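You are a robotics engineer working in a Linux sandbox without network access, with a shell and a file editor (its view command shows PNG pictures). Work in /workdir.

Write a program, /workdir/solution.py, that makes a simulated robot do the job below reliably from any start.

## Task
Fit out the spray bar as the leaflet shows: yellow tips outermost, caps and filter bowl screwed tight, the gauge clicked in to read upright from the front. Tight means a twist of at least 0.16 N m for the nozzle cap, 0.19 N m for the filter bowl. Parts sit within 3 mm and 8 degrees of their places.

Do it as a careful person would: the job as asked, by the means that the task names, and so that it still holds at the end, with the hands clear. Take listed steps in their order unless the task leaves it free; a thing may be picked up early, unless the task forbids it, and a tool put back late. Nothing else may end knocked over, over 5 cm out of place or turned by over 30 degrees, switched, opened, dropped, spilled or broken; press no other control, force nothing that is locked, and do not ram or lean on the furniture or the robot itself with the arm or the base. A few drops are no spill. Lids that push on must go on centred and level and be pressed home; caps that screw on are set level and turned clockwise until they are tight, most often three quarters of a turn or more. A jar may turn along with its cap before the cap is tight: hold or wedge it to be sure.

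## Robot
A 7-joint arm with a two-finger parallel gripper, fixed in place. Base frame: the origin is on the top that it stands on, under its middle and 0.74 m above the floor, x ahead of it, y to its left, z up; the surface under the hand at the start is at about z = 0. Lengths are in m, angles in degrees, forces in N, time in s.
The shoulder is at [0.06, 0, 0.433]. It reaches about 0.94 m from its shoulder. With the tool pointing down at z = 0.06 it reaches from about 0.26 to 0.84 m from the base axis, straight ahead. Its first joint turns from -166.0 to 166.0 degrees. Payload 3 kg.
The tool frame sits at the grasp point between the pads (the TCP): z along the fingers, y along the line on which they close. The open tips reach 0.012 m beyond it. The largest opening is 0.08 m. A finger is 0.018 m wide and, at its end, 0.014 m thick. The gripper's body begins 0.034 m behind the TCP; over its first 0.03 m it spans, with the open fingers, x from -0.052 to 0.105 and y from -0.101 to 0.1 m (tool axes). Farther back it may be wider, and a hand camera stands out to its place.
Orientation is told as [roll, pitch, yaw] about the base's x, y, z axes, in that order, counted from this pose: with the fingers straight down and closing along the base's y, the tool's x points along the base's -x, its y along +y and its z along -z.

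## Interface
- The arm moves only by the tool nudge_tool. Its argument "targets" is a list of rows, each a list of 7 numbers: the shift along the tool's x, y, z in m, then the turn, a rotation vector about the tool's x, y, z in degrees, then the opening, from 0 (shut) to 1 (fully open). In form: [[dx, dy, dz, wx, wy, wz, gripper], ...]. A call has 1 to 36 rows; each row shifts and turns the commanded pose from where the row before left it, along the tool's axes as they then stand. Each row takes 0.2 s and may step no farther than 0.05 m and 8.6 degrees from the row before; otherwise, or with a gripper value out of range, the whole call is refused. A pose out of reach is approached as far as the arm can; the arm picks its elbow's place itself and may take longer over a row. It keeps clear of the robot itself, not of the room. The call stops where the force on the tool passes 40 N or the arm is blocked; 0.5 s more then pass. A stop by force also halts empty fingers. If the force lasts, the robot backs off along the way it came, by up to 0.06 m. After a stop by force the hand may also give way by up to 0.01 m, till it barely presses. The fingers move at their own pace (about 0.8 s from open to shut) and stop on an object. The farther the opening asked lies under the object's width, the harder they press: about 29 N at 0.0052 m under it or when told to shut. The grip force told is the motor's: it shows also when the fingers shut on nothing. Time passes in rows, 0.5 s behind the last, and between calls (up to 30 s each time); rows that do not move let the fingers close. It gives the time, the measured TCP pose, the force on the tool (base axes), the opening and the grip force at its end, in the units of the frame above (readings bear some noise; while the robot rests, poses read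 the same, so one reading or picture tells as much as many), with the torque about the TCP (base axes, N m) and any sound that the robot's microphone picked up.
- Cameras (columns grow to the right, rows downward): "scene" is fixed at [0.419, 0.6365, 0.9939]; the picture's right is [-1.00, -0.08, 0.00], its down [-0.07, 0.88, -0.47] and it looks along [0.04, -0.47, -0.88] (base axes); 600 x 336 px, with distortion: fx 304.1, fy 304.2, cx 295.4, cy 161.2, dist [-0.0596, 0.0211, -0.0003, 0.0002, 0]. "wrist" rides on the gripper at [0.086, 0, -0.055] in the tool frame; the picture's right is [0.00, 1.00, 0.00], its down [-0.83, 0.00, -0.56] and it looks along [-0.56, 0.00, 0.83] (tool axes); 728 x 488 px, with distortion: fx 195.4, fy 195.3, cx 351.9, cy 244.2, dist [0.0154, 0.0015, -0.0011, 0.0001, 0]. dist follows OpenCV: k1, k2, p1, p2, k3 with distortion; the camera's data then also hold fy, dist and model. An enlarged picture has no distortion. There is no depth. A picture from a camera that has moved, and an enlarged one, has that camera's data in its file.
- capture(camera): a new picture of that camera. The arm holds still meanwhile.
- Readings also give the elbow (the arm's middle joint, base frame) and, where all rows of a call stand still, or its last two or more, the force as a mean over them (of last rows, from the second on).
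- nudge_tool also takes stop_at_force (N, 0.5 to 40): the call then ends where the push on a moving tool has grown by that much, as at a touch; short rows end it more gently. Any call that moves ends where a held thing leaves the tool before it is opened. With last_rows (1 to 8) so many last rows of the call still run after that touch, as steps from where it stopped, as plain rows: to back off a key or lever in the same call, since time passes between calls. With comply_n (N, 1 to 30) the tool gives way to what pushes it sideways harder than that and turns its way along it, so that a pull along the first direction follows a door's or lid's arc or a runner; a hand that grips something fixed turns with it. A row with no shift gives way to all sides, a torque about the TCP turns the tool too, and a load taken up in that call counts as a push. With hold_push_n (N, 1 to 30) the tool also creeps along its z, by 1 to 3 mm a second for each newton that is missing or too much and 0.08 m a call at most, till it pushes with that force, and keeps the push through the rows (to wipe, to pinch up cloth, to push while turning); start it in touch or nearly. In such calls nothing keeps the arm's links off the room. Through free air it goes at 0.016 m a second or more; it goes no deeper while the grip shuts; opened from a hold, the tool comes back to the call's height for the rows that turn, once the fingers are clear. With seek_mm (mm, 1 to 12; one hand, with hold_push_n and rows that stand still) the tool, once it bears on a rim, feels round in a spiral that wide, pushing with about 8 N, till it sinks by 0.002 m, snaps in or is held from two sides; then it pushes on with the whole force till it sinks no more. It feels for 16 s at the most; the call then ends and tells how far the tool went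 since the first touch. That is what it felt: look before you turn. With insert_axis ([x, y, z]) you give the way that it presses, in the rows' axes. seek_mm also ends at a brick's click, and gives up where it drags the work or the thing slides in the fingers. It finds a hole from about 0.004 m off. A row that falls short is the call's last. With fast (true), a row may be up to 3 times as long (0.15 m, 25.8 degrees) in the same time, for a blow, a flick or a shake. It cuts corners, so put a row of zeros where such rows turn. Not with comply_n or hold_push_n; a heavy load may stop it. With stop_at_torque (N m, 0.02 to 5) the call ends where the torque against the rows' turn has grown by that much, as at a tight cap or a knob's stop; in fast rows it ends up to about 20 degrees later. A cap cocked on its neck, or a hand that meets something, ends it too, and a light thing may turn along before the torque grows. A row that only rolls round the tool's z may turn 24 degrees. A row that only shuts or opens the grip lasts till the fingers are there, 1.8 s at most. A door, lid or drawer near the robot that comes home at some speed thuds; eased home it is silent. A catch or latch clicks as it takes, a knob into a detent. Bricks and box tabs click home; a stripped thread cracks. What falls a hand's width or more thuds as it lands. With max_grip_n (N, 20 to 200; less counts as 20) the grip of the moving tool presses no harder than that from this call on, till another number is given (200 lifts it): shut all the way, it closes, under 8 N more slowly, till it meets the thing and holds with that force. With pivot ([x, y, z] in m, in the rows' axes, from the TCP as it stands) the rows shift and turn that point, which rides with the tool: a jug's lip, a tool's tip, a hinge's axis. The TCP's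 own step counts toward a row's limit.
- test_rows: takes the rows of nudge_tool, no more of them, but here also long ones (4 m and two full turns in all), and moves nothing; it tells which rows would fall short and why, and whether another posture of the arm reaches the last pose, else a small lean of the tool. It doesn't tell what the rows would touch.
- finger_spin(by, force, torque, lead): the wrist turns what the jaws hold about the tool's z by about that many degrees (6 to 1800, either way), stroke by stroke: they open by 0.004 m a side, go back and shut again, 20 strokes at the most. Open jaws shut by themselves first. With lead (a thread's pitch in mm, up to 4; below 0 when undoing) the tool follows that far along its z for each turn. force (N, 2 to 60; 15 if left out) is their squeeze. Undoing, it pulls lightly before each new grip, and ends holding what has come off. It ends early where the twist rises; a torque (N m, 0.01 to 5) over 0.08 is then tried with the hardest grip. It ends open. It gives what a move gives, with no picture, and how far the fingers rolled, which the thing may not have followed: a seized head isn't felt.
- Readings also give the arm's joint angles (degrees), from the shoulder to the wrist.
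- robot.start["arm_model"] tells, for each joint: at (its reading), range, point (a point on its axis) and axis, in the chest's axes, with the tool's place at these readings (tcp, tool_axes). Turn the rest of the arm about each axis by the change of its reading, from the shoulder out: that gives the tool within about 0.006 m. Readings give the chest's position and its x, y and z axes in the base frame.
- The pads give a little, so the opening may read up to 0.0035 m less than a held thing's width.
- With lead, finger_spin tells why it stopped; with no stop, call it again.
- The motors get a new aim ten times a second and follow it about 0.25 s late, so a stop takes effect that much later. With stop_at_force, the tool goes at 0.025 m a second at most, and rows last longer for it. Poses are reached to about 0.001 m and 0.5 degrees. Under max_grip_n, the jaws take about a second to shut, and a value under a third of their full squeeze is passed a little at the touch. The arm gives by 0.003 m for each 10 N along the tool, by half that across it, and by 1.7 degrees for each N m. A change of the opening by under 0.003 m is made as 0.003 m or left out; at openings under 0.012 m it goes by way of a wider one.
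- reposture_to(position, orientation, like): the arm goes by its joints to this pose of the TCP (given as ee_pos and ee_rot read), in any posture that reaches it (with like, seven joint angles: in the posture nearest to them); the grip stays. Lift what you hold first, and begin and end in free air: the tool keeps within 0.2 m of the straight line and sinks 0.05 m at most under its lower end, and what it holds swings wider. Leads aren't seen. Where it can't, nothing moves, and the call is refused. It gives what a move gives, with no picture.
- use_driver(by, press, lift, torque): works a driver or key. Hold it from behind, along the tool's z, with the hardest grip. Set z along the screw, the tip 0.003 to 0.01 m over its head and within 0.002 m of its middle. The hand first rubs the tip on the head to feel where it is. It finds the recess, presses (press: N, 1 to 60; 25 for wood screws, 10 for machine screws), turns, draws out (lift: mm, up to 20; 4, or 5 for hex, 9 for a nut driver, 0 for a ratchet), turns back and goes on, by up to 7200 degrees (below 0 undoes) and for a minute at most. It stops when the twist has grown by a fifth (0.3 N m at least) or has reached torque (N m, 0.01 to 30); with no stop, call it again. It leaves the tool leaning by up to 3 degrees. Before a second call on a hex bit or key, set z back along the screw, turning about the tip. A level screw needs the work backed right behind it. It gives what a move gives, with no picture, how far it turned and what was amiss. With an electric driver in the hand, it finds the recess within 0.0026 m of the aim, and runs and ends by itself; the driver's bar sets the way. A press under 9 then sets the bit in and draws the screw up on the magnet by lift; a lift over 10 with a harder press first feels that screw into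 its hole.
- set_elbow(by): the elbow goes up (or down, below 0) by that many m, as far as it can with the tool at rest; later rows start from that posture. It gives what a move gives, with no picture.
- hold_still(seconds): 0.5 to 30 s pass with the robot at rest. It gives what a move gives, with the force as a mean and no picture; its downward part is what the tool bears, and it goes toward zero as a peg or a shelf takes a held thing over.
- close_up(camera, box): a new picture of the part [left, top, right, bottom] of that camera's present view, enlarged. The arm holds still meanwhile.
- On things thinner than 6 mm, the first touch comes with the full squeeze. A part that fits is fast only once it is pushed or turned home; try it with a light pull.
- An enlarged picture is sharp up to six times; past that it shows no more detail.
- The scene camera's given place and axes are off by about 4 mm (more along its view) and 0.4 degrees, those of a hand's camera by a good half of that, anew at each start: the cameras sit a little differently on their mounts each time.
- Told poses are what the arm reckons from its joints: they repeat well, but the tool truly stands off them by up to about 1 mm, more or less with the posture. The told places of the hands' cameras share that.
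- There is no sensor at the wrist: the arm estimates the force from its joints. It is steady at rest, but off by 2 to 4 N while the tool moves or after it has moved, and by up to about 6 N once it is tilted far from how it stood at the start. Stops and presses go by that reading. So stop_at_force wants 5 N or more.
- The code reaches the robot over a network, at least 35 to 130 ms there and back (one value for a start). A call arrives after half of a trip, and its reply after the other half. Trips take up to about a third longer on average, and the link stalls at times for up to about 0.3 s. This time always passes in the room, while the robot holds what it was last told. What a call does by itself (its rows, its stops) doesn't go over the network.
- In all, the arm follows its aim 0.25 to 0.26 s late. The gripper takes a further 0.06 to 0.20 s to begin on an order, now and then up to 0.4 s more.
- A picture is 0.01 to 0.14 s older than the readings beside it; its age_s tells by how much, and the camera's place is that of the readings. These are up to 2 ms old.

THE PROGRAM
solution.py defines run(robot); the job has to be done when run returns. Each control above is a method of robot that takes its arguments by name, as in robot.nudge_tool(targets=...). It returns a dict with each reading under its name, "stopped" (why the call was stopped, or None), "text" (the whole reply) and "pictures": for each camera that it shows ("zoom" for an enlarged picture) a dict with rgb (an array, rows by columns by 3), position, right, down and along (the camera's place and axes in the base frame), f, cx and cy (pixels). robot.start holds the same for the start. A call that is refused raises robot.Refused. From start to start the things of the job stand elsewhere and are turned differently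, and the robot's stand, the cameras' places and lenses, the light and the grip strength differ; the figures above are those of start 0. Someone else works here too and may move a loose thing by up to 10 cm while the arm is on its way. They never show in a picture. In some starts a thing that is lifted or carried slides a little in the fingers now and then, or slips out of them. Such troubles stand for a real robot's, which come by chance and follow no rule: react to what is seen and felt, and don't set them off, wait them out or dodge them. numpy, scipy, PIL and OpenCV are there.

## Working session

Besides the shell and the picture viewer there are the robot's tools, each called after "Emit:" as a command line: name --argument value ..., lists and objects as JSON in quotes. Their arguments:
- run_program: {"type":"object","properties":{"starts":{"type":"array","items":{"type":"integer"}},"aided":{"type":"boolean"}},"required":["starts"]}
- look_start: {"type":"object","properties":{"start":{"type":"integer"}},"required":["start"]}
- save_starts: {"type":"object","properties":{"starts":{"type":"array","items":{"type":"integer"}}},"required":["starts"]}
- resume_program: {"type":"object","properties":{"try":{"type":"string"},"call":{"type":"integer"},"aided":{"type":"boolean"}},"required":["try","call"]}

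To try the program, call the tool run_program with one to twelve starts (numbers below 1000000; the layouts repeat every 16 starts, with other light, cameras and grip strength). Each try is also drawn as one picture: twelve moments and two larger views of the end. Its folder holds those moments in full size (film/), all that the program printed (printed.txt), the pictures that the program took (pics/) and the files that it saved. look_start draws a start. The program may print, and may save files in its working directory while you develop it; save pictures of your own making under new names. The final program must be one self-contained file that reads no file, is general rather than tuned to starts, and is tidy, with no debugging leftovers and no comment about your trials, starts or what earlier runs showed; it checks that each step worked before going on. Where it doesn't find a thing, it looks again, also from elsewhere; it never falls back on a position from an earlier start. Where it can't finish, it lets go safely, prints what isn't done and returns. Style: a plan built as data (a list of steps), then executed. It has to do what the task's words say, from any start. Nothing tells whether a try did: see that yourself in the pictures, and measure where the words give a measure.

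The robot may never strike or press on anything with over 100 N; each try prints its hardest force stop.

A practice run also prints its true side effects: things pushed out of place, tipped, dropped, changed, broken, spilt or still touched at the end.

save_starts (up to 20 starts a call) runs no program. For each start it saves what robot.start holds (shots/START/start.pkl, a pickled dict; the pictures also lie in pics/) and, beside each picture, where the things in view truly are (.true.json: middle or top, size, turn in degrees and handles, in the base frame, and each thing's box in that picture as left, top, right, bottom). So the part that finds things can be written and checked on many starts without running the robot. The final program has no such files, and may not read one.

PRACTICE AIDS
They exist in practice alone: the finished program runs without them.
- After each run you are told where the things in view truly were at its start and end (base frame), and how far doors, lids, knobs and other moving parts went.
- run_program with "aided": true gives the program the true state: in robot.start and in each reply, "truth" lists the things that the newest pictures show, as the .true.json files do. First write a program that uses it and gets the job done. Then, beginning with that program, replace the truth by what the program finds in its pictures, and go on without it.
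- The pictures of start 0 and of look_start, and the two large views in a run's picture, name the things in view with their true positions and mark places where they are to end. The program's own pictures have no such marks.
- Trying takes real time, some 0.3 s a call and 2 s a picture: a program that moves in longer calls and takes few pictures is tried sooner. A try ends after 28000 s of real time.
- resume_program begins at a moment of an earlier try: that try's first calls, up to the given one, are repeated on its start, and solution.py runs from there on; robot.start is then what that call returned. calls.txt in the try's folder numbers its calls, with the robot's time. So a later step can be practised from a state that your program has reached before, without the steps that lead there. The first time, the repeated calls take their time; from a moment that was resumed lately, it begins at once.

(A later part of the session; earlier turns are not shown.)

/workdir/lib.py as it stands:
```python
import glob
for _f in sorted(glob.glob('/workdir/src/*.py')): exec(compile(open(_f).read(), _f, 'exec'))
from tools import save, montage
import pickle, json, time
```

```bash
cd /workdir && head -c 29000 src/f_work.py
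```

```text
# ---------------------------------------------------------------- the work

PLAN = [
    (STRAINER, 'port 1'), (SEAL, 'port 1'), (YELLOW_TIP, 'port 1'), (CAP, 'port 1'),
    (STRAINER, 'port 2'), (STRAINER, 'port 3'), (STRAINER, 'port 4'),
    (SEAL, 'port 2'), (SEAL, 'port 3'), (SEAL, 'port 4'),
    (BLUE_TIP, 'port 2'), (BLUE_TIP, 'port 3'), (YELLOW_TIP, 'port 4'),
    (CAP, 'port 2'), (CAP, 'port 3'), (CAP, 'port 4'),
    (ELEMENT, 'neck'), (BOWL, 'neck'), (GAUGE, 'coupler'),
]
ARM_GIVE = 0.0003     # m for each N along the tool
FINGER_TIPS = 0.012   # m beyond the TCP
THREAD_LEAD = 3       # mm for each turn
THREAD_LENGTH = 1200  # degrees from set on to tight, about
TRIES = 3             # to put a part on with one grip
NEEDLE_AT_REST = 220  # its bearing in the bar's frame when the dial reads upright from the front


@dataclass
class Load:
    """The part in the hand, with its pose in the tool frame."""
    kind: Kind
    held: Pose
    askew: bool = False
    needle: np.ndarray = None
    tries: int = 0

    @property
    def points(self):
        return Thing(self.kind, self.held).solid.skin(0.01)


class Fitter:
    def __init__(self, robot):
        self.arm = Arm(robot)
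        self.bench = self.planner = self.load = None
        self.tried = []

    # ---- moving and looking

    def travel(self, goal, posture):
        """Goes to a pose along a free route, and plans anew when the arm refuses a stretch."""
        refused = []
        while len(refused) < 5:
            route = self.planner.route(posture, self.load.points if self.load else None, refused)
            for frame, via in zip([*self.arm.model.frames(route)[:-1], goal], route):
                if not self.arm.swing(frame, via):
                    refused.append((self.arm.posture, via))
                    break
                self.check_grip()
            else:
                return
        raise Trouble('the arm refuses to go there')

    @contextmanager
    def visit(self, way):
        """Goes to the top of a way, and back there afterwards from wherever on it the hand is."""
        self.travel(way.goal.shifted(way.hover), way.posture)
        try:
            yield
        finally:
            self.withdraw(way)

    def withdraw(self, way):
        """Goes back up a way. A part that holds fast is let go."""
        arm = self.arm
        rise = way.goal.origin[2] + way.lift[2] - arm.aim.origin[2]
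        if rise > 0:
            lifted = arm.aim.shifted(UP * rise)
            if self.load and arm.move(lifted, 0.005, stop_at_force=18):
                self.let_go()
            arm.reach(lifted, 0.008)
        share = (way.goal.origin[2] + way.hover[2] - arm.aim.origin[2]) / (way.hover[2] - way.lift[2])
        if share > 0.05:
            arm.reach(arm.aim.shifted((way.hover - way.lift) * share), 0.02)

    def lookout(self, azimuth, reach, height):
        """A frame of the tool that looks down on the bench, with its posture (None if out of reach)."""
        model = self.arm.model
        frame = Frame(model.shoulder * (1, 1, 0) + level(azimuth) * reach + UP * height, tool_axes(azimuth, -15))
        origins, axes = frame.origin[None], frame.axes[None]
        postures, reached = model.inverse(origins, axes, model.seeds(origins, axes)[:, 0])
        return frame, postures[0] if reached[0] else None

    def survey(self):
        """Calibrates the camera on the fingers, finds the fixed things, then the sockets and the parts."""
        arm = self.arm
        arm.set_opening(0.08)
        views, fingers = [], []
        for azimuths in ((-60, 0, 60), (30, -30, -90, 90)):
            for azimuth in azimuths:
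                arm.swing(*self.lookout(azimuth, 0.36, 0.36))
                fingers.append(arm.picture(arm.tool.origin, 0.085))
                views.append(arm.look())
            try:
                arm.calibrate(fingers, views)
                self.bench = Bench(views)
                break
            except Trouble as trouble:
                last = trouble
        else:
            raise last
        self.planner = Planner(arm, self.bench)
        sightings = []
        for along in sorted((-0.15, 0.17, 0.5), key=lambda u: -bearing(self.bench.bar.outer([u, 0, 0]))):
            self.look_at(self.bench.bar.outer([along, 0, 0]))
            sightings += self.sight_sockets()
        self.bench.align_bar(sightings)

    def sight_sockets(self):
        """The places of the nearby sockets."""
        whole, sightings = View(self.arm.lens, self.arm.tool @ self.arm.mount, self.arm.blockers(self.arm.tool)), []
        for name, (_, _, _, (shape, height)) in SOCKETS.items():
            pose = self.bench.socket(name, height)
            if whole.shows(pose.foot[None], 0.008)[0] and angle_between(whole.camera.origin - pose.foot, UP) < 36:
                view = self.arm.look(pose.foot, 0.05)
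                pose, quality = shape.fit(shape.search(pose, view, 0.012)[0], view, (0.003, 0.003, 0.001))
                if quality > 0.7:
                    sightings.append((name, pose.foot))
        return sightings

    def look_at(self, point, height=0.3):
        """Goes to where the camera overlooks a point and notes the parts that it sees."""
        offset = (point - self.arm.model.shoulder) * (1, 1, 0)
        body, fingers = hand_points(0.08, 0.03)
        for back in (0., 0.08, 0.16, 0.24):
            frame, posture = self.lookout(np.clip(bearing(offset), -105, 105), np.clip(np.linalg.norm(offset) - back, 0.36, 0.66 - back), height)
            if posture is not None and clearance(frame.outer(np.vstack([body, fingers])), self.bench.obstacles()).min() > 0.025:
                self.travel(frame, posture)
                self.arm.set_opening(0.08)
                self.bench.notice(self.arm.look(), self.arm.look)
                return

    def search(self, kind):
        """Looks all over the bench, from near to far, until a part of that kind turns up; last at those that were doubted."""
        bench, top = self.bench, self.bench.top
        points = top.frame.outer(patch(*(np.linspace(0.13 - half, half - 0.13, int(half / 0.11)) for half in top.high[:2])))
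        points += self.planner.chance.normal(0, 0.025, points.shape) * (1, 1, 0)
        for point in sorted(points, key=lambda point: np.linalg.norm(point - self.arm.tool.origin)):
            if bench.at_hand(kind):
                return
            with suppress(Trouble):
                self.look_at(point, 0.24)
        while bench.doubted and not bench.at_hand(kind):
            self.look_at(bench.doubted.pop().pose.foot, 0.2)
        if not bench.at_hand(kind):
            raise Trouble(f'no {kind.name} was found')

    def look_closely(self, shape, pose, span):
        """An enlarged view of something that should lie within a span of that pose."""
        middle, size = pose.at(shape.height / 2), max(shape.height, 2 * shape.radius)
        view = self.arm.look(middle, size + 0.02 + 2 * span)
        view.blockers += self.bench.screens(view.camera.origin, middle, 0.7 * size + span, pose)
        return view

    def measure(self, shape, pose, span, *doubts):
        return shape.locate(pose, self.look_closely(shape, pose, span), span, *doubts)

    def cost_of(self, way):
        """A way's cost, raised for each time that the like of it was tried in this step."""
        return way.cost + 3 * sum(np.linalg.norm(frame.origin - way.goal.origin) < 0.015
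                                  and angle_between(frame.axes[:, 0], way.goal.axes[:, 0]) < 25 for frame in self.tried)

    # ---- the part in the hand

    def is_holding(self):
        return not self.arm.lost_hold and self.arm.gap > self.load.kind.width - 0.004

    def check_grip(self):
        if self.load and not self.is_holding():
            raise Trouble(f'the {self.load.kind.name} slipped out of the fingers')

    def measure_load(self):
        """Finds out how the part sits in the fingers now."""
        load, shape = self.load, self.load.kind.held
        if load.askew:
            return self.check_grip()
        view = self.arm.look(load.held.outer(self.arm.tool).at(shape.height / 2), max(shape.height, 2 * shape.radius) + 0.035)
        self.check_grip()
        pose = shape.follow(load.held.outer(view.tool), view, load.kind.play)
        if shape.likeness(pose, view) < 0.35:
            load.askew = True
            raise Trouble(f'the {load.kind.name} was not seen in the fingers')
        load.held = between_pads(pose.inner(view.tool))
        if load.kind is GAUGE and shape.legibility(pose, view) > (0.4 if load.needle is None else 0.6):
            load.needle = shape.needle(pose, view) @ view.tool.axes

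    # ---- taking a part

    def choose(self, kind, socket):
        """The best part of a kind and the way to take it."""
        seat = self.bench.socket(socket, kind.seat)
        turns = lattice(HEADINGS, [0] if kind.torque else LEANS)
        onward = np.full(len(turns), np.inf)
        for way in self.planner.placings(kind, socket, [grasp_frame(kind, seat, tool_axes(*angles)) for angles in turns]):
            onward[way.index] = way.cost
        things = sorted(self.bench.at_hand(kind), key=lambda thing: np.linalg.norm(thing.pose.foot - seat.foot))
        things = [thing for thing in things if thing.socket] or things
        best = np.inf, None, None
        for thing in things:
            for way in self.planner.grasps(thing):
                lean = upright_lean(thing.pose.inner(way.goal))
                fitting = np.abs(turns[:, 1] - lean) < (2 if kind.torque else 5.5)
                if kind is GAUGE:
                    fitting &= (np.abs((turns[:, 0] - way.heading + 180) % 360 - 180) < 6) & (lean < 5)
                direct = onward[fitting].min(initial=np.inf) + (lean / 30) ** 2
                by_bench = 5 + (max(lean - 22 - kind.slack, -50 - kind.slack - lean, 0) / 6) + (lean / 60) ** 2
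                best = min(best, (self.cost_of(way) + min(direct, by_bench), thing, way), key=lambda option: option[0])
            if best[0] < 1.5:
                break
        if best[1]:
            return best[1:]
        for thing in things:
            ways = self.planner.pinches(thing)
            if ways:
                return thing, min(ways, key=self.cost_of)
        for thing in things:
            for blocker in self.blockers(thing):
                ways = self.planner.grasps(blocker) or self.planner.pinches(blocker)
                if ways:
                    return blocker, min(ways, key=self.cost_of)
        self.bench.loose.remove(things[0])
        self.bench.doubted.append(things[0])
        raise Trouble(f'the hand has no way to the {kind.name}')

    def blockers(self, thing):
        """The loose parts nearby without which the hand would have a way to a part."""
        loose = self.bench.loose
        gaps = {other: np.linalg.norm(other.pose.foot - thing.pose.foot) for other in loose if other is not thing}
        for other in sorted((other for other in gaps if gaps[other] < 0.14), key=gaps.get):
            loose.remove(other)
            freed = self.planner.grasps(thing) or self.planner.pinches(thing)
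            loose.append(other)
            if freed:
                yield other

    def take(self, thing, way):
        arm, kind = self.arm, thing.kind
        arm.set_opening(opening_for(kind, way.askew))
        self.tried.append(way.goal)
        with self.visit(way):
            self.bench.notice(arm.look(), arm.look, thing)
            goal = self.aim_at(thing, way.goal, way.askew, again=False)
            if self.planner.clearances(*(np.array([value]) for value in (goal.origin, goal.axes, way.lift, way.hover)),
                                       arm.opening, self.bench.obstacles(thing.pose, thing.floor))[0] < 0.0003:
                self.tried.pop()
                raise Trouble(f'the way to the {kind.name} is not free')
            arm.reach(goal.shifted(way.hover))
            if arm.move(goal.shifted(way.lift), 0.01, stop_at_force=10) or arm.move(goal, 0.004, stop_at_force=10):
                raise Trouble(f'the hand met something on its way to the {kind.name}')
            if np.linalg.norm(goal.origin - arm.tool.origin) > 0.004:
                raise Trouble(f'the arm fell short of the {kind.name}')
            goal = self.aim_at(thing, goal, way.askew, again=True)
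            if np.linalg.norm(goal.origin - arm.tool.origin) > 0.0012 and not way.askew:
                arm.move(goal, 0.004, stop_at_force=10)
            self.bench.loose.remove(thing)
            self.bench.handled.add(kind)
            self.close_on(thing, way.askew)
            if kind.torque and thing.socket:
                self.unscrew()
        if not self.load:
            self.bench.loose.append(thing)
            raise Trouble(f'the {kind.name} did not come with the hand')
        self.measure_load()

    def aim_at(self, thing, goal, askew, again):
        """Looks at a part, unless it is hidden from here, and corrects the frame to grip it in."""
        kind, shape, before, span = thing.kind, thing.shape, thing.pose, 0.003 if again else 0.008
        view = self.look_closely(shape, before, span)
        if view.shows(thing.solid.skin(0.005)).mean() < 0.4:
            return goal
        pose, likeness = shape.locate(before, view, span, (0, 0, 0) if abs(before.axis[2]) > 0.999 else (2, 2, 4))
        if likeness < (0.25 if again else 0.5):
            self.bench.loose.remove(thing)
            raise Trouble(f'the {kind.name} is no longer where it was')
        if again and likeness < 0.6:
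            return goal
        thing.pose = pose
        if askew:
            sight, shift = unit(before.foot - view.camera.origin), thing.pose.at(kind.grip) - before.at(kind.grip)
            shift = (shift - sight * (shift @ sight)) * (1, 1, 0)
            thing.pose = Pose(before.foot + shift, before.axis)
            return goal.shifted(shift)
        swivel = (bearing(thing.pose.axis) - bearing(goal.axes[:, 1])) % 180 - 90 if before.is_lying else 0
        return grasp_frame(kind, thing.pose, turn(UP * swivel) @ goal.axes, thing.floor)

    def close_on(self, thing, askew):
        arm, kind = self.arm, thing.kind
        held = thing.pose.inner(arm.tool)
        arm.set_opening(kind.squeeze)
        arm.lost_hold = False
        self.load = Load(kind, held if askew else between_pads(held), askew, tries=TRIES if thing.socket else 0)
        if not self.is_holding() or (arm.gap > 2 * kind.shape.radius + 0.002 and not askew):
            self.let_go()
            raise Trouble(f'the fingers missed the {kind.name}')

    # ---- putting it down on the bench

    def set_down(self):
        """Stands the part on a free spot, or lays it there if the hand cannot lean that far.
        A part that is held askew goes down as it came up."""
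        arm, load, kind = self.arm, self.load, self.load.kind
        lean = upright_lean(load.held)
        leans = [lean - np.sign(lean) * tilt for tilt in (0, kind.slack / 2, kind.slack, 90, 80, 100, 110)]
        for axes in [arm.tool.axes] if load.askew else [tool_axes(0, lean) for lean in leans if -62 < lean < 40]:
            for spot in self.planner.free_spots(kind, arm.tool.origin):
                goals = [self.resting_frame(turn(UP * heading) @ axes, spot) for heading in HEADINGS]
                ways = self.planner.ways(goals, 0.006, 0.072, opening_for(kind, load.askew), self.bench.obstacles(), load.points)
                if ways and ways[0].cost < 4:
                    return self.lower(min(ways, key=lambda way: way.cost + abs(self.misturn(way.goal.axes)) / 45), spot)
        raise Trouble(f'there is no room to put the {kind.name} down')

    def resting_frame(self, axes, spot):
        """The tool's frame with which the part in it just touches the bench at a spot."""
        shape, pose = self.load.kind.shape, self.load.held.outer(Frame(np.zeros(3), axes))
        lowest_pad = (axes @ PAD_MIDDLE)[2] - pad_reach(axes[2])
        return Frame(spot - np.r_[pose.at(shape.height / 2)[:2], min(shape.lowest_point(pose), lowest_pad - 0.001)], axes)

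    def lower(self, way, spot):
        arm, bench, kind = self.arm, self.bench, self.load.kind
        with self.visit(way):
            with suppress(Trouble):
                self.measure_load()
            self.check_grip()
            goal = self.resting_frame(way.goal.axes, spot)
            if not arm.move(goal.shifted(way.lift), 0.01, stop_at_force=10):
                arm.move(goal.shifted(UP * -0.001), 0.002, stop_at_force=6)
            pose = self.load.held.outer(arm.tool)
            self.let_go()
        rests = kind.resting_poses(pose.at(kind.mark), kind.mark)
        bench.loose.append(Thing(kind, max(rests, key=lambda rest: rest.axis @ pose.axis)))
        bench.notice(arm.look(), arm.look)

    def let_go(self):
        self.arm.set_opening(opening_for(self.load.kind, self.load.askew))
        self.load = None

    # ---- putting it on the bar

    def way_to_socket(self, socket):
        """The way to the socket for the part as it is held, or None."""
        load, kind = self.load, self.load.kind
        if load.askew or load.tries >= TRIES or (kind.torque and abs(upright_lean(load.held)) > 3) or (kind is GAUGE and load.needle is None):
            return None
        seat = self.bench.socket(socket, kind.seat)
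        goals = [self.seating_frame(heading, seat) for heading in (HEADINGS[:1] if kind is GAUGE else HEADINGS)]
        ways = self.planner.placings(kind, socket, goals, load.points, self.peek(goals[0], socket)) \
            or self.planner.placings(kind, socket, goals, load.points)
        return min(ways, key=self.cost_of, default=None)

    def peek(self, goal, socket):
        """How far the part has to hover beyond its socket for the camera to see what it goes onto."""
        kind, (shape, height) = self.load.kind, self.load.kind.guide
        shown = shape.z[1:][shape.coloured]
        guide = Cylinder(self.bench.socket(socket, height + shown.min()), shape.radius, np.ptp(shown)).skin(1)
        for peek in np.arange(0, 0.05, 0.005):
            hover = goal.shifted(UP * (kind.entry - kind.seat + 0.016) + np.cross(goal.axes[:, 1], UP) * peek)
            rays = np.linspace(self.arm.mount.origin, hover.inner(guide), 40).reshape(-1, 3)
            if Thing(kind, self.load.held).solid.distance(rays).min() > 0:
                break
        return peek

    def seating_frame(self, heading, seat):
        """The tool's frame with which the part in it has the pose of the seat."""
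        axes = upright_axes(self.load.held, heading)
        axes = turn(UP * -self.misturn(axes)) @ axes
        return Frame(seat.foot - axes @ self.load.held.foot, axes)

    def misturn(self, axes):
        """With these tool axes: by how much a dial in the hand is turned from reading upright."""
        if self.load.needle is None:
            return 0.
        return (bearing(axes @ self.load.needle) - bearing(self.bench.bar.axes[:, 0]) - NEEDLE_AT_REST + 180) % 360 - 180

    def find_seat(self, kind, socket):
        """Where the part's foot belongs, by a look at what it goes onto."""
        shape, height = kind.guide
        expected = self.bench.socket(socket, height)
        pose, likeness = self.measure(shape, expected, 0.003, (0, 0, 0), 0.0005)
        if likeness < 0.5 or np.linalg.norm(pose.foot - expected.foot) > 0.004:
            pose = expected
        return Pose(np.r_[pose.foot[:2], kind.seat], UP)

    def put(self, socket, way):
        """Puts the part on and checks it. One that has left the hand over its socket is checked as well."""
        kind = self.load.kind
        seat, fast = self.bench.socket(socket, kind.seat), not kind.torque
        self.load.tries += 1
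        self.tried.append(way.goal)
        self.arm.heard = ''
        try:
            with self.visit(way):
                self.measure_load()
                seat = self.find_seat(kind, socket)
                self.insert(way, seat)
                fast = fast or self.screw()
                self.let_go()
        except Trouble:
            if (self.load and self.is_holding()) or np.linalg.norm(self.arm.tool.origin - way.goal.origin - way.hover) > 0.02:
                raise
            self.load = None
        self.check_seat(Thing(kind, seat, socket), fast)

    def insert(self, way, seat):
        """Brings the part down onto its seat. If it stops on a rim, the arm feels round for the way in."""
        arm, kind = self.arm, self.load.kind
        goal = self.seating_frame(way.heading, seat)
        if angle_between(goal.axes[:, 2], way.goal.axes[:, 2]) > (3 if kind.torque else 6):
            raise Trouble(f'the {kind.name} has turned in the fingers')
        arm.reach(goal.shifted(way.lift), 0.008)
        self.check_grip()
        arm.move(goal.shifted(UP * (kind.catch - kind.seat)), 0.003, stop_at_force=kind.push)
        if self.push_down(goal, kind.push) > kind.catch - kind.seat:
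            arm.call('nudge_tool', targets=[[0.] * 6 + [arm.opening / 0.08]] * 3, hold_push_n=8, seek_mm=4,
                     insert_axis=(-UP @ arm.tool.axes).tolist())
            self.check_grip()
            if self.push_down(goal, kind.push) > kind.catch - kind.seat:
                if kind is CAP and self.load.tries > 1:  # a cap looks alike from both ends
                    self.load.held = Pose(self.load.held.at(CAP.shape.height), -self.load.held.axis)
                raise Trouble(f'the {kind.name} does not go into place')

    def push_down(self, goal, force):
        """Goes down to a frame, or until something has borne the force twice at one height. Gives the height left."""
        arm = self.arm
        for _ in range(4):
            before = arm.tool.origin[2]
            deepest = Frame(np.r_[arm.aim.origin[:2], goal.origin[2] - 0.001 - ARM_GIVE * force], goal.axes)
            if not arm.move(deepest, 0.0012, stop_at_force=force) or before - arm.tool.origin[2] < 0.0005:
                break
        return arm.tool.origin[2] - goal.origin[2]

    def screw(self):
        """Turns a part until the twist is reached and it turns no farther. Tells whether it has run down its thread."""
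        arm, turned = self.arm, 0
        while turned < 3 * THREAD_LENGTH:
            stopped = arm.call('finger_spin', by=1440, force=15 if turned < THREAD_LENGTH - 300 else 30,
                               torque=self.load.kind.torque, lead=THREAD_LEAD)
            rolled = abs(arm.reply['fingers rolled'])
            turned += rolled
            if 'twist' in str(stopped) and (rolled < 10 or turned > THREAD_LENGTH + 200):
                return turned > THREAD_LENGTH / 2
            if rolled < 10:
                break
        return False

    def unscrew(self):
        for _ in range(3):
            self.arm.call('finger_spin', by=-1800, force=30, torque=2 * self.load.kind.torque, lead=-THREAD_LEAD)
            if self.arm.gap < self.load.kind.width + 0.002:
                break
        self.arm.set_opening(self.load.kind.squeeze)

    # ---- checking it

    def check_seat(self, thing, fast):
        """Looks at a part that was put on, if in doubt again from above. One that isn't in its place is pressed home,
        or else counts as loose."""
        kind = thing.kind
        placed, seen = self.judge(thing)
        for other in [] if placed else self.ways_onto(thing):
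            with self.visit(other):
                placed, seen = self.judge(thing)
        if kind is SEAL and not placed:
            placed = self.lift_off(thing)
        elif not kind.torque and (not placed or (kind is GAUGE and 'snap' not in self.arm.heard)):
            placed = self.press_home(thing)
        if not (placed and fast):
            self.bench.loose += [seen] if seen and kind is not SEAL else []
            raise Trouble(f'the {kind.name} is not in its place')
        self.bench.fitted.append(replace(thing, pose=self.bench.socket(thing.socket, kind.seat)))

    def judge(self, thing):
        """Whether a part on the bar shows where it belongs, and the part as it was seen, if at all."""
        pose, likeness = self.measure(thing.shape, thing.pose, 0.003, (3, 3, 0))
        off = pose.foot - thing.pose.foot
        placed = likeness > (0.45 if thing.kind.torque else 0.8) and angle_between(pose.axis, UP) < 8 \
            and np.hypot(*off[:2]) < 0.005 and abs(off[2]) < 0.0045
        return placed, replace(thing, pose=pose) if likeness > 0.45 else None

    def ways_onto(self, thing):
        """The best way, if there is any, to set the fingertips on top of a part on the bar."""
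        goals = [Frame(thing.pose.at(thing.kind.shape.height + FINGER_TIPS), tool_axes(heading)) for heading in HEADINGS]
        return self.planner.ways(goals, 0.016, 0.03, opening_for(thing.kind), self.bench.obstacles(thing.pose))[:1]

    def press_home(self, thing):
        """Presses a part down with the fingertips. Tells whether they end where its top belongs."""
        for way in self.ways_onto(thing):
            with self.visit(way):
                self.arm.set_opening(thing.kind.stride)
                return abs(self.push_down(way.goal.shifted(UP * -0.002), thing.kind.push + 5) - 0.002) < 0.0025
        return False

    def lift_off(self, seal):
        """Takes a seal that hangs askew on the strainer's knob to the bench; pressing would only jam it.
        Tells whether it has dropped into its place instead."""
        hanging, strainer = Thing(SEAL, Pose(seal.pose.at(0.006), UP)), self.bench.socket(seal.socket, STRAINER.seat)
        goals = [grasp_frame(SEAL, hanging.pose, tool_axes(*angles)) for angles in lattice(HEADINGS, LEANS)]
        ways = self.planner.placings(SEAL, seal.socket, goals)
        for _ in range(4 * bool(ways)):
            way = min(ways, key=self.cost_of)
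            self.tried.append(way.goal)
            with self.visit(way):
                if self.judge(seal)[0]:
                    return True
                if self.measure(BARE_STRAINER, strainer, 0.003)[1] > 0.9:
                    break
                self.arm.set_opening(opening_for(SEAL, askew=True))
                self.arm.move(way.goal, 0.003, stop_at_force=7)
                self.close_on(hanging, askew=True)
            if self.load:
                self.set_down()
        return False

    def inspect(self, socket):
        """Looks whether the parts that were put on a socket are still there, unless a loose one covers them."""
        bench = self.bench
        if any(thing.socket == socket for thing in bench.loose):
            return
        for thing in [thing for thing in reversed(bench.fitted) if thing.socket == socket]:
            for way in self.ways_onto(thing):
                with self.visit(way):
                    if self.judge(thing)[1]:
                        return
                bench.fitted.remove(thing)

    # ---- one step of the plan

    def pending(self):
        done = [(thing.kind, thing.socket) for thing in self.bench.fitted] if self.bench else []
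        return [step for step in PLAN if step not in done]

    def fit(self, kind, socket):
        """Takes a part and puts it on, by way of the bench if it needs another grip, for as long as there is hope.
        Leaves off if an earlier step has come undone."""
        self.tried, troubles = [], Counter()
        for _ in range(20):
            try:
                if not self.load:
                    if troubles:
                        self.inspect(socket)
                    if self.pending()[0] != (kind, socket):
                        return
                    self.search(kind)
                    self.take(*self.choose(kind, socket))
                way = self.load.kind is kind and self.way_to_socket(socket)
                if way:
                    return self.put(socket, way)
                self.set_down()
            except Trouble as trouble:
                troubles[str(trouble)] += 1
                if troubles[str(trouble)] > 7:
                    raise
                self.recover()
        raise Trouble(max(troubles, key=troubles.get, default=f'the {kind.name} could not be gripped the right way'))

    def recover(self):
        """Lets things come to rest and, with an empty hand, looks at what lies under it."""
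        self.arm.call('hold_still', seconds=2.)
        if self.load and not self.is_holding():
            self.load = None
        if not self.load:
            with suppress(Trouble):
                self.look_at(self.arm.tool.origin, 0.22)

    def retire(self):
        """Puts down whatever the hand still holds and takes the hand up, clear of the bench."""
        with suppress(Trouble):
            if self.load and self.is_holding():
                self.set_down()
            self.load = None
            if self.planner:
                self.travel(*self.lookout(bearing(self.arm.tool.origin), 0.36, 0.36))


def run(robot):
    fitter, reason = Fitter(robot), 'par
```

```bash
cd /workdir && tail -c 900 src/f_work.py; echo ------; sed -n 248,302p src/c_bench.py; echo -----; cat x_drop.py x_rest.py; cat build.sh; cat vw.py off.py | head -90
```

```text
e):
                self.look_at(self.arm.tool.origin, 0.22)

    def retire(self):
        """Puts down whatever the hand still holds and takes the hand up, clear of the bench."""
        with suppress(Trouble):
            if self.load and self.is_holding():
                self.set_down()
            self.load = None
            if self.planner:
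                self.travel(*self.lookout(bearing(self.arm.tool.origin), 0.36, 0.36))


def run(robot):
    fitter, reason = Fitter(robot), 'parts keep coming off'
    try:
        fitter.survey()
        for _ in range(2 * len(PLAN)):
            if fitter.pending():
                fitter.fit(*fitter.pending()[0])
    except Trouble as trouble:
        reason = trouble
    fitter.retire()
    if fitter.pending():
        print(f'Stopped because {reason}. Not done:', ', '.join(f'{kind.name} on {socket}' for kind, socket in fitter.pending()))
------

    def obstacles(self, but=None, floor=0.):
        """Everything that stands on or round the bench, but what shares the axis of a given pose.
        Tops that are no higher than a given floor count as a little lower."""
        solids = [*self.fittings(), *self.posts(), *(thing.solid for thing in self.loose + self.fitted + self.doubted)]
        solids = [solid for solid in solids if but is None or np.linalg.norm((solid.pose.foot - but.foot)[:2]) > 0.005]
        slabs = [Box(slab.frame, slab.low, slab.high - UP * 0.008 * (slab.high[2] < floor + 0.001)) for slab in self.slabs()]
        return [*solids, *slabs, *self.leaflet, *self.walls(), *ROBOT_BODY]

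    def screens(self, eye, point, radius, but=None):
        """What may stand in the way of a look at a ball round a point."""
        return [solid for solid in self.obstacles(but or Pose(point, UP)) if solid.hides(eye, point[None], radius)]

    def align_bar(self, sightings):
        """Lays the bar's frame through the sockets that were seen, given as (name, place)."""
        along = np.array([SOCKETS[name][0] for name, _ in sightings])
        if len(along) < 3 or np.ptp(along) < 0.12:
            raise Trouble('the sockets of the spray bar were not found')
        places = np.array([place[:2] for _, place in sightings])
        heading = bearing((along - along.mean()) @ places)
        self.bar = Frame.on_bench(*np.median(places - along[:, None] * level(heading)[:2], 0), heading)

    def floor(self, point):
        """The height of the top that lies under a point."""
        return max([slab.high[2] for slab in self.slabs() if slab.high[2] < point[2] and slab.distance(point * (1, 1, 0)) < 0.002],
                   default=0.)

    def is_perched(self, kind, point):
        """Whether a part at a point sits on its stand. Each stand is known by the part that was first seen on it."""
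        gaps = [np.linalg.norm((place - point)[:2]) for other, place in self.perches if other is kind]
        unknown = len(gaps) < kind.count and (kind is GAUGE or self.tray.distance(point * (1, 1, 0)) < 0.003)
        return kind.perch > 0 and (unknown or min(gaps, default=1) < 0.005)

    def supports(self, kind, view, pixel, mark):
        """The heights that a part may rest at if its mark lies at a pixel."""
        if self.is_perched(kind, view.point_at(pixel, kind.perch + mark)):
            return [kind.perch]
        low, high = (self.floor(view.point_at(pixel, height + min(mark, 0.03))) for height in (0.004, BAR_HEIGHT))
        return [low, high] if high == BAR_HEIGHT and kind in self.handled else [low]

    def identify(self, kind, view, pixel, mark):
        """The best pose of a part whose mark lies at a pixel, and its quality."""
        shape, upright, others = kind.shape, [], []
        for support in self.supports(kind, view, pixel, mark):
            for pose in kind.resting_poses(view.point_at(pixel, support + mark), mark, support):
                shift = view.point_at(pixel, pose.at(mark)[2]) - pose.at(mark)
                found = shape.search(Pose(pose.foot + shift, pose.axis), view, 0.014)
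                if pose.axis[2] < 0.999:
                    others.append(found)
                    continue
                upright.append(shape.fit(found[0], view, (0.004, 0.004, 0.002)))
                if upright[-1][1] > 0.85:
                    return upright[-1]
        for pose, _ in sorted(others, key=lambda found: -found[1])[:3]:
            pose, quality = shape.fit(pose, view, (0.004, 0.004, 0.001), (3, 3, 10) if pose.is_lying else (0, 0, 0))
-----
# dev: every part of DROPS is dropped once, and has to be used afterwards
DROPS = KINDS
_S = dict(todo=None, hidden=[], step=None, rng=None)
_fit0, _travel0, _at0 = Fitter.fit, Fitter.travel, Bench.at_hand
def _fitx(self, kind, socket):
    if _S['rng'] is None: _S['rng'] = np.random.default_rng(int(abs(self.bench.tint[0]) * 1e7) % 100000)
    if _S['step'] != (kind, socket):
        _S.update(step=(kind, socket), hidden=[], todo=_S['rng'].choice(['lift', 'carry', 'carry']) if kind in DROPS else None)
    try: return _fit0(self, kind, socket)
    except Trouble as t:
        print('FAILED', kind.name, socket, t); _T['tap'].note('!! TROUBLE in FAILED', kind.name, t)
        self.retire()
        PLAN[:] = [s for s in PLAN if s[1] != socket or s not in self.pending()]
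def _drop(f, where):
    arm = f.arm; _S['todo'] = None
    _S['hidden'] = [t.pose.foot for t in f.bench.loose if t.kind is f.load.kind]
    _T['tap'].note('!! TROUBLE in DROPTEST', where, f.load.kind.name, _R(arm.tool.origin * 1e3))
    keep = arm.opening
    arm.set_opening(min(.08, f.load.kind.width + .008)); arm.lost_hold = True; arm.set_opening(keep)
    raise Trouble('dropped')
def _travelx(f, goal, posture):
    arm, rng = f.arm, _S['rng']
    if f.load and _S['todo'] == 'lift':
        with suppress(Trouble): arm.reach(Frame(arm.aim.origin + UP * .01, turn(rng.normal(0, 6, 3)) @ arm.aim.axes))
        _drop(f, 'lift')
    if f.load and _S['todo'] == 'carry':
        route = np.vstack([arm.posture, f.planner.route(posture, f.load.points, [])])
        x = rng.uniform(.05, .95) * (len(route) - 1); k = int(x)
        part = np.vstack([route[1:k + 1], route[k] + (route[k + 1] - route[k]) * (x - k)])
        for fr, q in zip(arm.model.frames(part), part): arm.swing(fr, q)
        with suppress(Trouble): arm.reach(Frame(arm.aim.origin + UP * .01, turn(rng.normal(0, 6, 3)) @ arm.aim.axes))
        _drop(f, 'carry')
    _travel0(f, goal, posture)
def _atx(b, kind):
    return [t for t in _at0(b, kind) if all(np.linalg.norm(t.pose.foot - h) > .006 for h in _S['hidden'])]
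Fitter.fit, Fitter.travel, Bench.at_hand = _fitx, _travelx, _atx
PLAN[:] = [(k, 'port 1') for k in (STRAINER, SEAL, YELLOW_TIP, CAP)] + [(k, 'port 3') for k in (STRAINER, SEAL, BLUE_TIP, CAP)] + [(ELEMENT, 'neck'), (BOWL, 'neck'), (GAUGE, 'coupler')]
DROPS = tuple(k for k in KINDS if k is not SEAL)
#!/bin/sh
# build.sh            -> dev build (logs);  build.sh extra.py -> dev build with an extra file;  build.sh final -> clean build
cd /workdir
if [ "$1" = final ]; then cat src/*.py > solution.py; else cat src/*.py dev_common.py dev_wrap.py "$@" > solution.py; fi
python -m py_compile solution.py
"""viewer: vw.py rundir call [call ...] -> v/a.png ; list: vw.py rundir"""
import sys, pickle, numpy as np, cv2
from lib import *
def load(run):
    out=[]
    with open(run+'/views.pkl','rb') as f:
        while True:
            try: out.append(pickle.load(f))
            except EOFError: break
    return out
def mkview(d):
    pic=dict(d['pic']); pic['rgb']=cv2.imdecode(pic.pop('jpg'),cv2.IMREAD_COLOR)
    tool=Frame(**d['tool'])
    v=View(pic,Frame(**d['camera']),[Box(tool@b.frame,b.low,b.high) for b in finger_boxes(d['gap'])+HAND_BODY[:1]]); v.tool=tool; v.rgb=pic['rgb']; v.call=d['call']; v.name=d['name']; v.gap=d['gap']
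    return v
def views_of(run):
    return {d['call']:d for d in load(run) if 'pic' in d}
def draw(v,pairs,img=None,scale=1):
    img=v.rgb.copy() if img is None else img
    for shape,pose,col in pairs:
        p=shape.contour(pose,v)[0]
        for x,y in v.project(p): cv2.circle(img,(int(round(x*16)),int(round(y*16))),14,col,-1,cv2.LINE_AA,4)
    return img
def sheet(imgs,cols=3,size=(546,366),out='v/a.png'):
    imgs=[cv2.resize(i,size,interpolation=cv2.INTER_AREA) for i in imgs]
    cols=min(cols,len(imgs))
    while len(imgs)%cols: imgs.append(np.zeros_like(imgs[0]))
    cv2.imwrite(out,np.vstack([np.hstack(imgs[k:k+cols]) for k in range(0,len(imgs),cols)])[...,::-1])
if __name__=='__main__':
    D=load(sys.argv[1]); args=[a for a in sys.argv[2:] if not a.startswith('-')]
    if not args:
        print(' '.join(f"{d['call']}:{d['name'][:9]}" for d in D if 'pic' in d and d['name']!='find_new')); sys.exit()
    imgs=[]
    for c in map(int,args):
        d=min((d for d in D if 'pic' in d),key=lambda d:abs(d['call']-c)); v=mkview(d)
        fits=[f for f in D if f.get('fit')==d['call']]
        img=v.rgb.copy()
        if '-g' in sys.argv: img=(255*(img/255.)**.55).astype(np.uint8)
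        if fits and '-n' not in sys.argv:
            f=max(fits,key=lambda f:f['q']); img=draw(v,[(Shape(*f['shape']),Pose(**f['pose']),(255,0,255))],img)
        cv2.putText(img,f"{d['call']} {d['name']}"+(f" q{max(f['q'] for f in fits):.2f}" if fits else ''),(5,22),0,.75,(255,255,255),2)
        imgs.append(img)
    sheet(imgs,*((2,(728,488)) if len(imgs)<=4 and '-s' not in sys.argv else (3,(485,325))))
"""offline planner harness: fitter('runs/X') -> Fitter with the surveyed bench"""
from lib import *
class Stub:
    Refused=Exception
    def __init__(s,start): s.start=start
def fitter(run):
    d=pickle.load(open(run+'/bench.pkl','rb'))
    f=Fitter(Stub(d['start'])); b=Bench.__new__(Bench)
    b.tint=d['tint']; b.bar=Frame(**d['bar']); b.top,b.tray,*b.leaflet=[Box(Frame(**fr),lo,hi) for fr,lo,hi in d['boxes']]
    L=b.leaflet[1].frame; b.leaflet=[Box(L @ Frame(np.zeros(3), turn([-30, 0, 0])), (-0.215, -0.003, 0), (0.215, 0.008, 0.31)),Box(L, (-0.215, 0, 0), (0.215, 0.196, 0.003))]
    K={k.name:k for k in KINDS}
    b.loose=[Thing(K[n],Pose(**p)) for n,p in d['loose']]; b.fitted=[]; b.doubted=[]; b.handled=set()
    b.perches=[(K[n],p) for n,p in d['perches']] if 'perches' in d else [(t.kind,t.pose.foot*(1,1,0)) for t in b.loose if t.kind.perch]
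    for t in b.loose: t.floor=.005*bool(t.kind.perch)
    f.bench=b; f.planner=Planner(f.arm,b); return f
R=lambda x,n=0: np.round(np.asarray(x,float),n).tolist()
def fw(x): return f"h{x.heading%360:.0f} l{np.degrees(np.arctan2(-x.goal.axes[2,0],-x.goal.axes[2,2])):.0f} hov{R(x.hover*1e3)} c{x.cost:.2f} q{R(x.posture)}"
def near(f,x,y): return min(f.bench.loose,key=lambda t:np.linalg.norm(t.pose.foot[:2]-(x,y)))
```

```bash
cd /workdir && python vw.py runs/045_start122 292 297 303 324 329 335 -g -n; cat dev_wrap.py | head -80
```

```text
# ======== dev only
_R = lambda x, n=1: np.round(np.asarray(x, float), n).tolist()
def _fmt(x):
    if isinstance(x, Pose): return f"P{_R(x.foot * 1e3)}" + ('' if x.axis[2] > .99999 else f"ax{_R(x.axis, 3)}")
    if isinstance(x, Way): return f"Way({'ASKEW ' * x.askew}at {_R(x.goal.origin * 1e3)} h{x.heading % 360:.0f} l{np.degrees(np.arctan2(-x.goal.axes[2, 0], -x.goal.axes[2, 2])):.0f} hov{_R(x.hover * 1e3, 0)} c{x.cost:.2f} q{_R(x.posture, 0)})"
    if isinstance(x, Frame): return f"F{_R(x.origin * 1e3)} h{(bearing(x.axes[:, 1]) - 90) % 360:.1f}"
    if isinstance(x, Thing): return x.kind.name + _fmt(x.pose)
    if isinstance(x, Kind): return x.name
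    if isinstance(x, Shape): return 'S' + x.channel
    if isinstance(x, (tuple, list)): return '(' + ' '.join(map(_fmt, x)) + ')'
    if isinstance(x, np.ndarray): return str(_R(x, 3))
    if isinstance(x, (float, np.floating)): return f'{x:.3g}'
    if isinstance(x, View): return 'view'
    if callable(x): return 'fn'
    return str(x)
_T = {}
def _true(c):
    L = _T['tap'].truth
    L = L.get('things', []) if isinstance(L, dict) else L
    L = [t for t in L if 'centre' in t]
    if not L: return ''
    t = min(L, key=lambda t: np.linalg.norm(t['centre'] - c))
    return f" TRUE {t['name'].split()[-1]} d{_R((t['centre'] - c) * 1e3)} tilt {t.get('tilt')} yaw {t.get('yaw')}" if np.linalg.norm(t['centre'] - c) < .03 else ' TRUE none'
def _wrap(cls, name, enter=False, after=None):
    f = getattr(cls, name)
    def g(self, *a, **k):
        if enter: _T['tap'].note('>', name, _fmt(a))
        t = _time.process_time()
        try: r = f(self, *a, **k)
        except Trouble as e:
            if not getattr(e, 'said', 0): _T['tap'].note('!! TROUBLE in', name, e); e.said = 1
            raise
        if after: _T['tap'].note(name, after(self, r, *a))
        elif not enter: _T['tap'].note(name, _fmt(a), '->', _fmt(r), f'{_time.process_time() - t:.1f}s' if _time.process_time() - t > 1 else '')
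        return r
    setattr(cls, name, g)
_look = Arm.look
def _look2(self, point=None, width=None):
    import sys
    keep = self.picture; got = []
    self.picture = lambda *a: got.append(keep(*a)) or got[0]
    try: v = _look(self, point, width)
    finally: del self.picture
    pic = dict(got[0]); pic['jpg'] = cv2.imencode('.jpg', pic.pop('rgb'), [cv2.IMWRITE_JPEG_QUALITY, 97, cv2.IMWRITE_JPEG_SAMPLING_FACTOR, cv2.IMWRITE_JPEG_SAMPLING_FACTOR_444])[1]
    _pickle.dump(dict(name=sys._getframe(1).f_code.co_name, pic=pic, camera=v.camera.__dict__, tool=v.tool.__dict__, gap=self.gap, point=point, call=_T['tap'].n, truth=_T['tap'].truth), _T['views']); _T['views'].flush()
    return v
Arm.look = _look2
_fit = Shape.fit
def _fit2(self, pose, view, *a, **k):
    r = _fit(self, pose, view, *a, **k)
    _pickle.dump(dict(fit=_T['tap'].n, shape=(self.channel, np.c_[self.r * 1e3, self.z * 1e3, np.r_[0, self.coloured]], self.contrast, self.flanks), start=pose.__dict__, pose=r[0].__dict__, q=r[1]), _T['views'])
    return r
Shape.fit = _fit2
for _n in ('fit', 'take', 'put', 'set_down', 'lower', 'look_at', 'screw', 'recover', 'press_home', 'inspect', 'lift_off', 'retire', 'search'): _wrap(Fitter, _n, True)
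for _n in ('choose', 'way_to_socket', 'push_down', 'sight_sockets'): _wrap(Fitter, _n)
_wrap(Shape, 'locate', after=lambda sh, r, p, *a: _fmt(sh) + _fmt(p) + '->' + _fmt(r[:2]) + _true(r[0].at(sh.height / 2)))
def _likes(cls):
    f = cls.likeness
    def g(self, pose, view):
        r = _T['like'] = f(self, pose, view); _T['pose'] = pose; return r
    cls.likeness = g
_likes(Shape); _likes(Dial)
_wrap(Fitter, 'measure_load', after=lambda s, r: f"like {_T['like']:.2f} d{_R((_T['pose'].inner(s.arm.tool).foot - s.load.held.foot) * 1e3)} " + _fmt(s.load.held) + f' lean {upright_lean(s.load.held):.1f} tilt {angle_between(s.load.held.outer(s.arm.tool).axis, UP):.1f}' + _true(s.load.held.outer(s.arm.tool).at(s.load.kind.shape.height / 2)) + (f' needle {bearing(s.arm.tool.axes @ s.load.needle) - bearing(s.bench.bar.axes[:, 0]):.1f}' if s.load.needle is not None else ''))
_wrap(Bench, 'identify', after=lambda s, r, k, *a: k.name + _fmt(r))
_wrap(Bench, 'notice', after=lambda s, r, *a: ' '.join(str(sum(t.kind is k for t in s.loose)) for k in KINDS))
_wrap(Bench, 'align_bar', after=lambda s, r, S: _fmt(s.bar) + str([(n, _R(s.bar.inner(p) * 1e3 - (SOCKETS[n][0] * 1e3, 0, SOCKETS[n][3][1] * 1e3))) for n, p in S]))
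def _dump(s, r):
    b = s.bench
    _pickle.dump(dict(start={k: v for k, v in _T['tap'].start.items() if k != 'truth'}, tint=b.tint, bar=b.bar.__dict__, boxes=[(x.frame.__dict__, x.low, x.high) for x in (b.top, b.tray, *b.leaflet)],
                      loose=[(t.kind.name, t.pose.__dict__) for t in b.loose], perches=[(k.name, p) for k, p in b.perches]), open('bench.pkl', 'wb'))
    return _fmt(b.loose) + ' mount ' + str(_R(s.arm.mount.origin * 1e3, 2))
_wrap(Fitter, 'survey', after=_dump)
_run = run
def run(robot):
    _T['tap'] = Tap(robot); _T['views'] = open('views.pkl', 'wb')
    try: _run(_T['tap'])
    finally: _T['views'].close()
```

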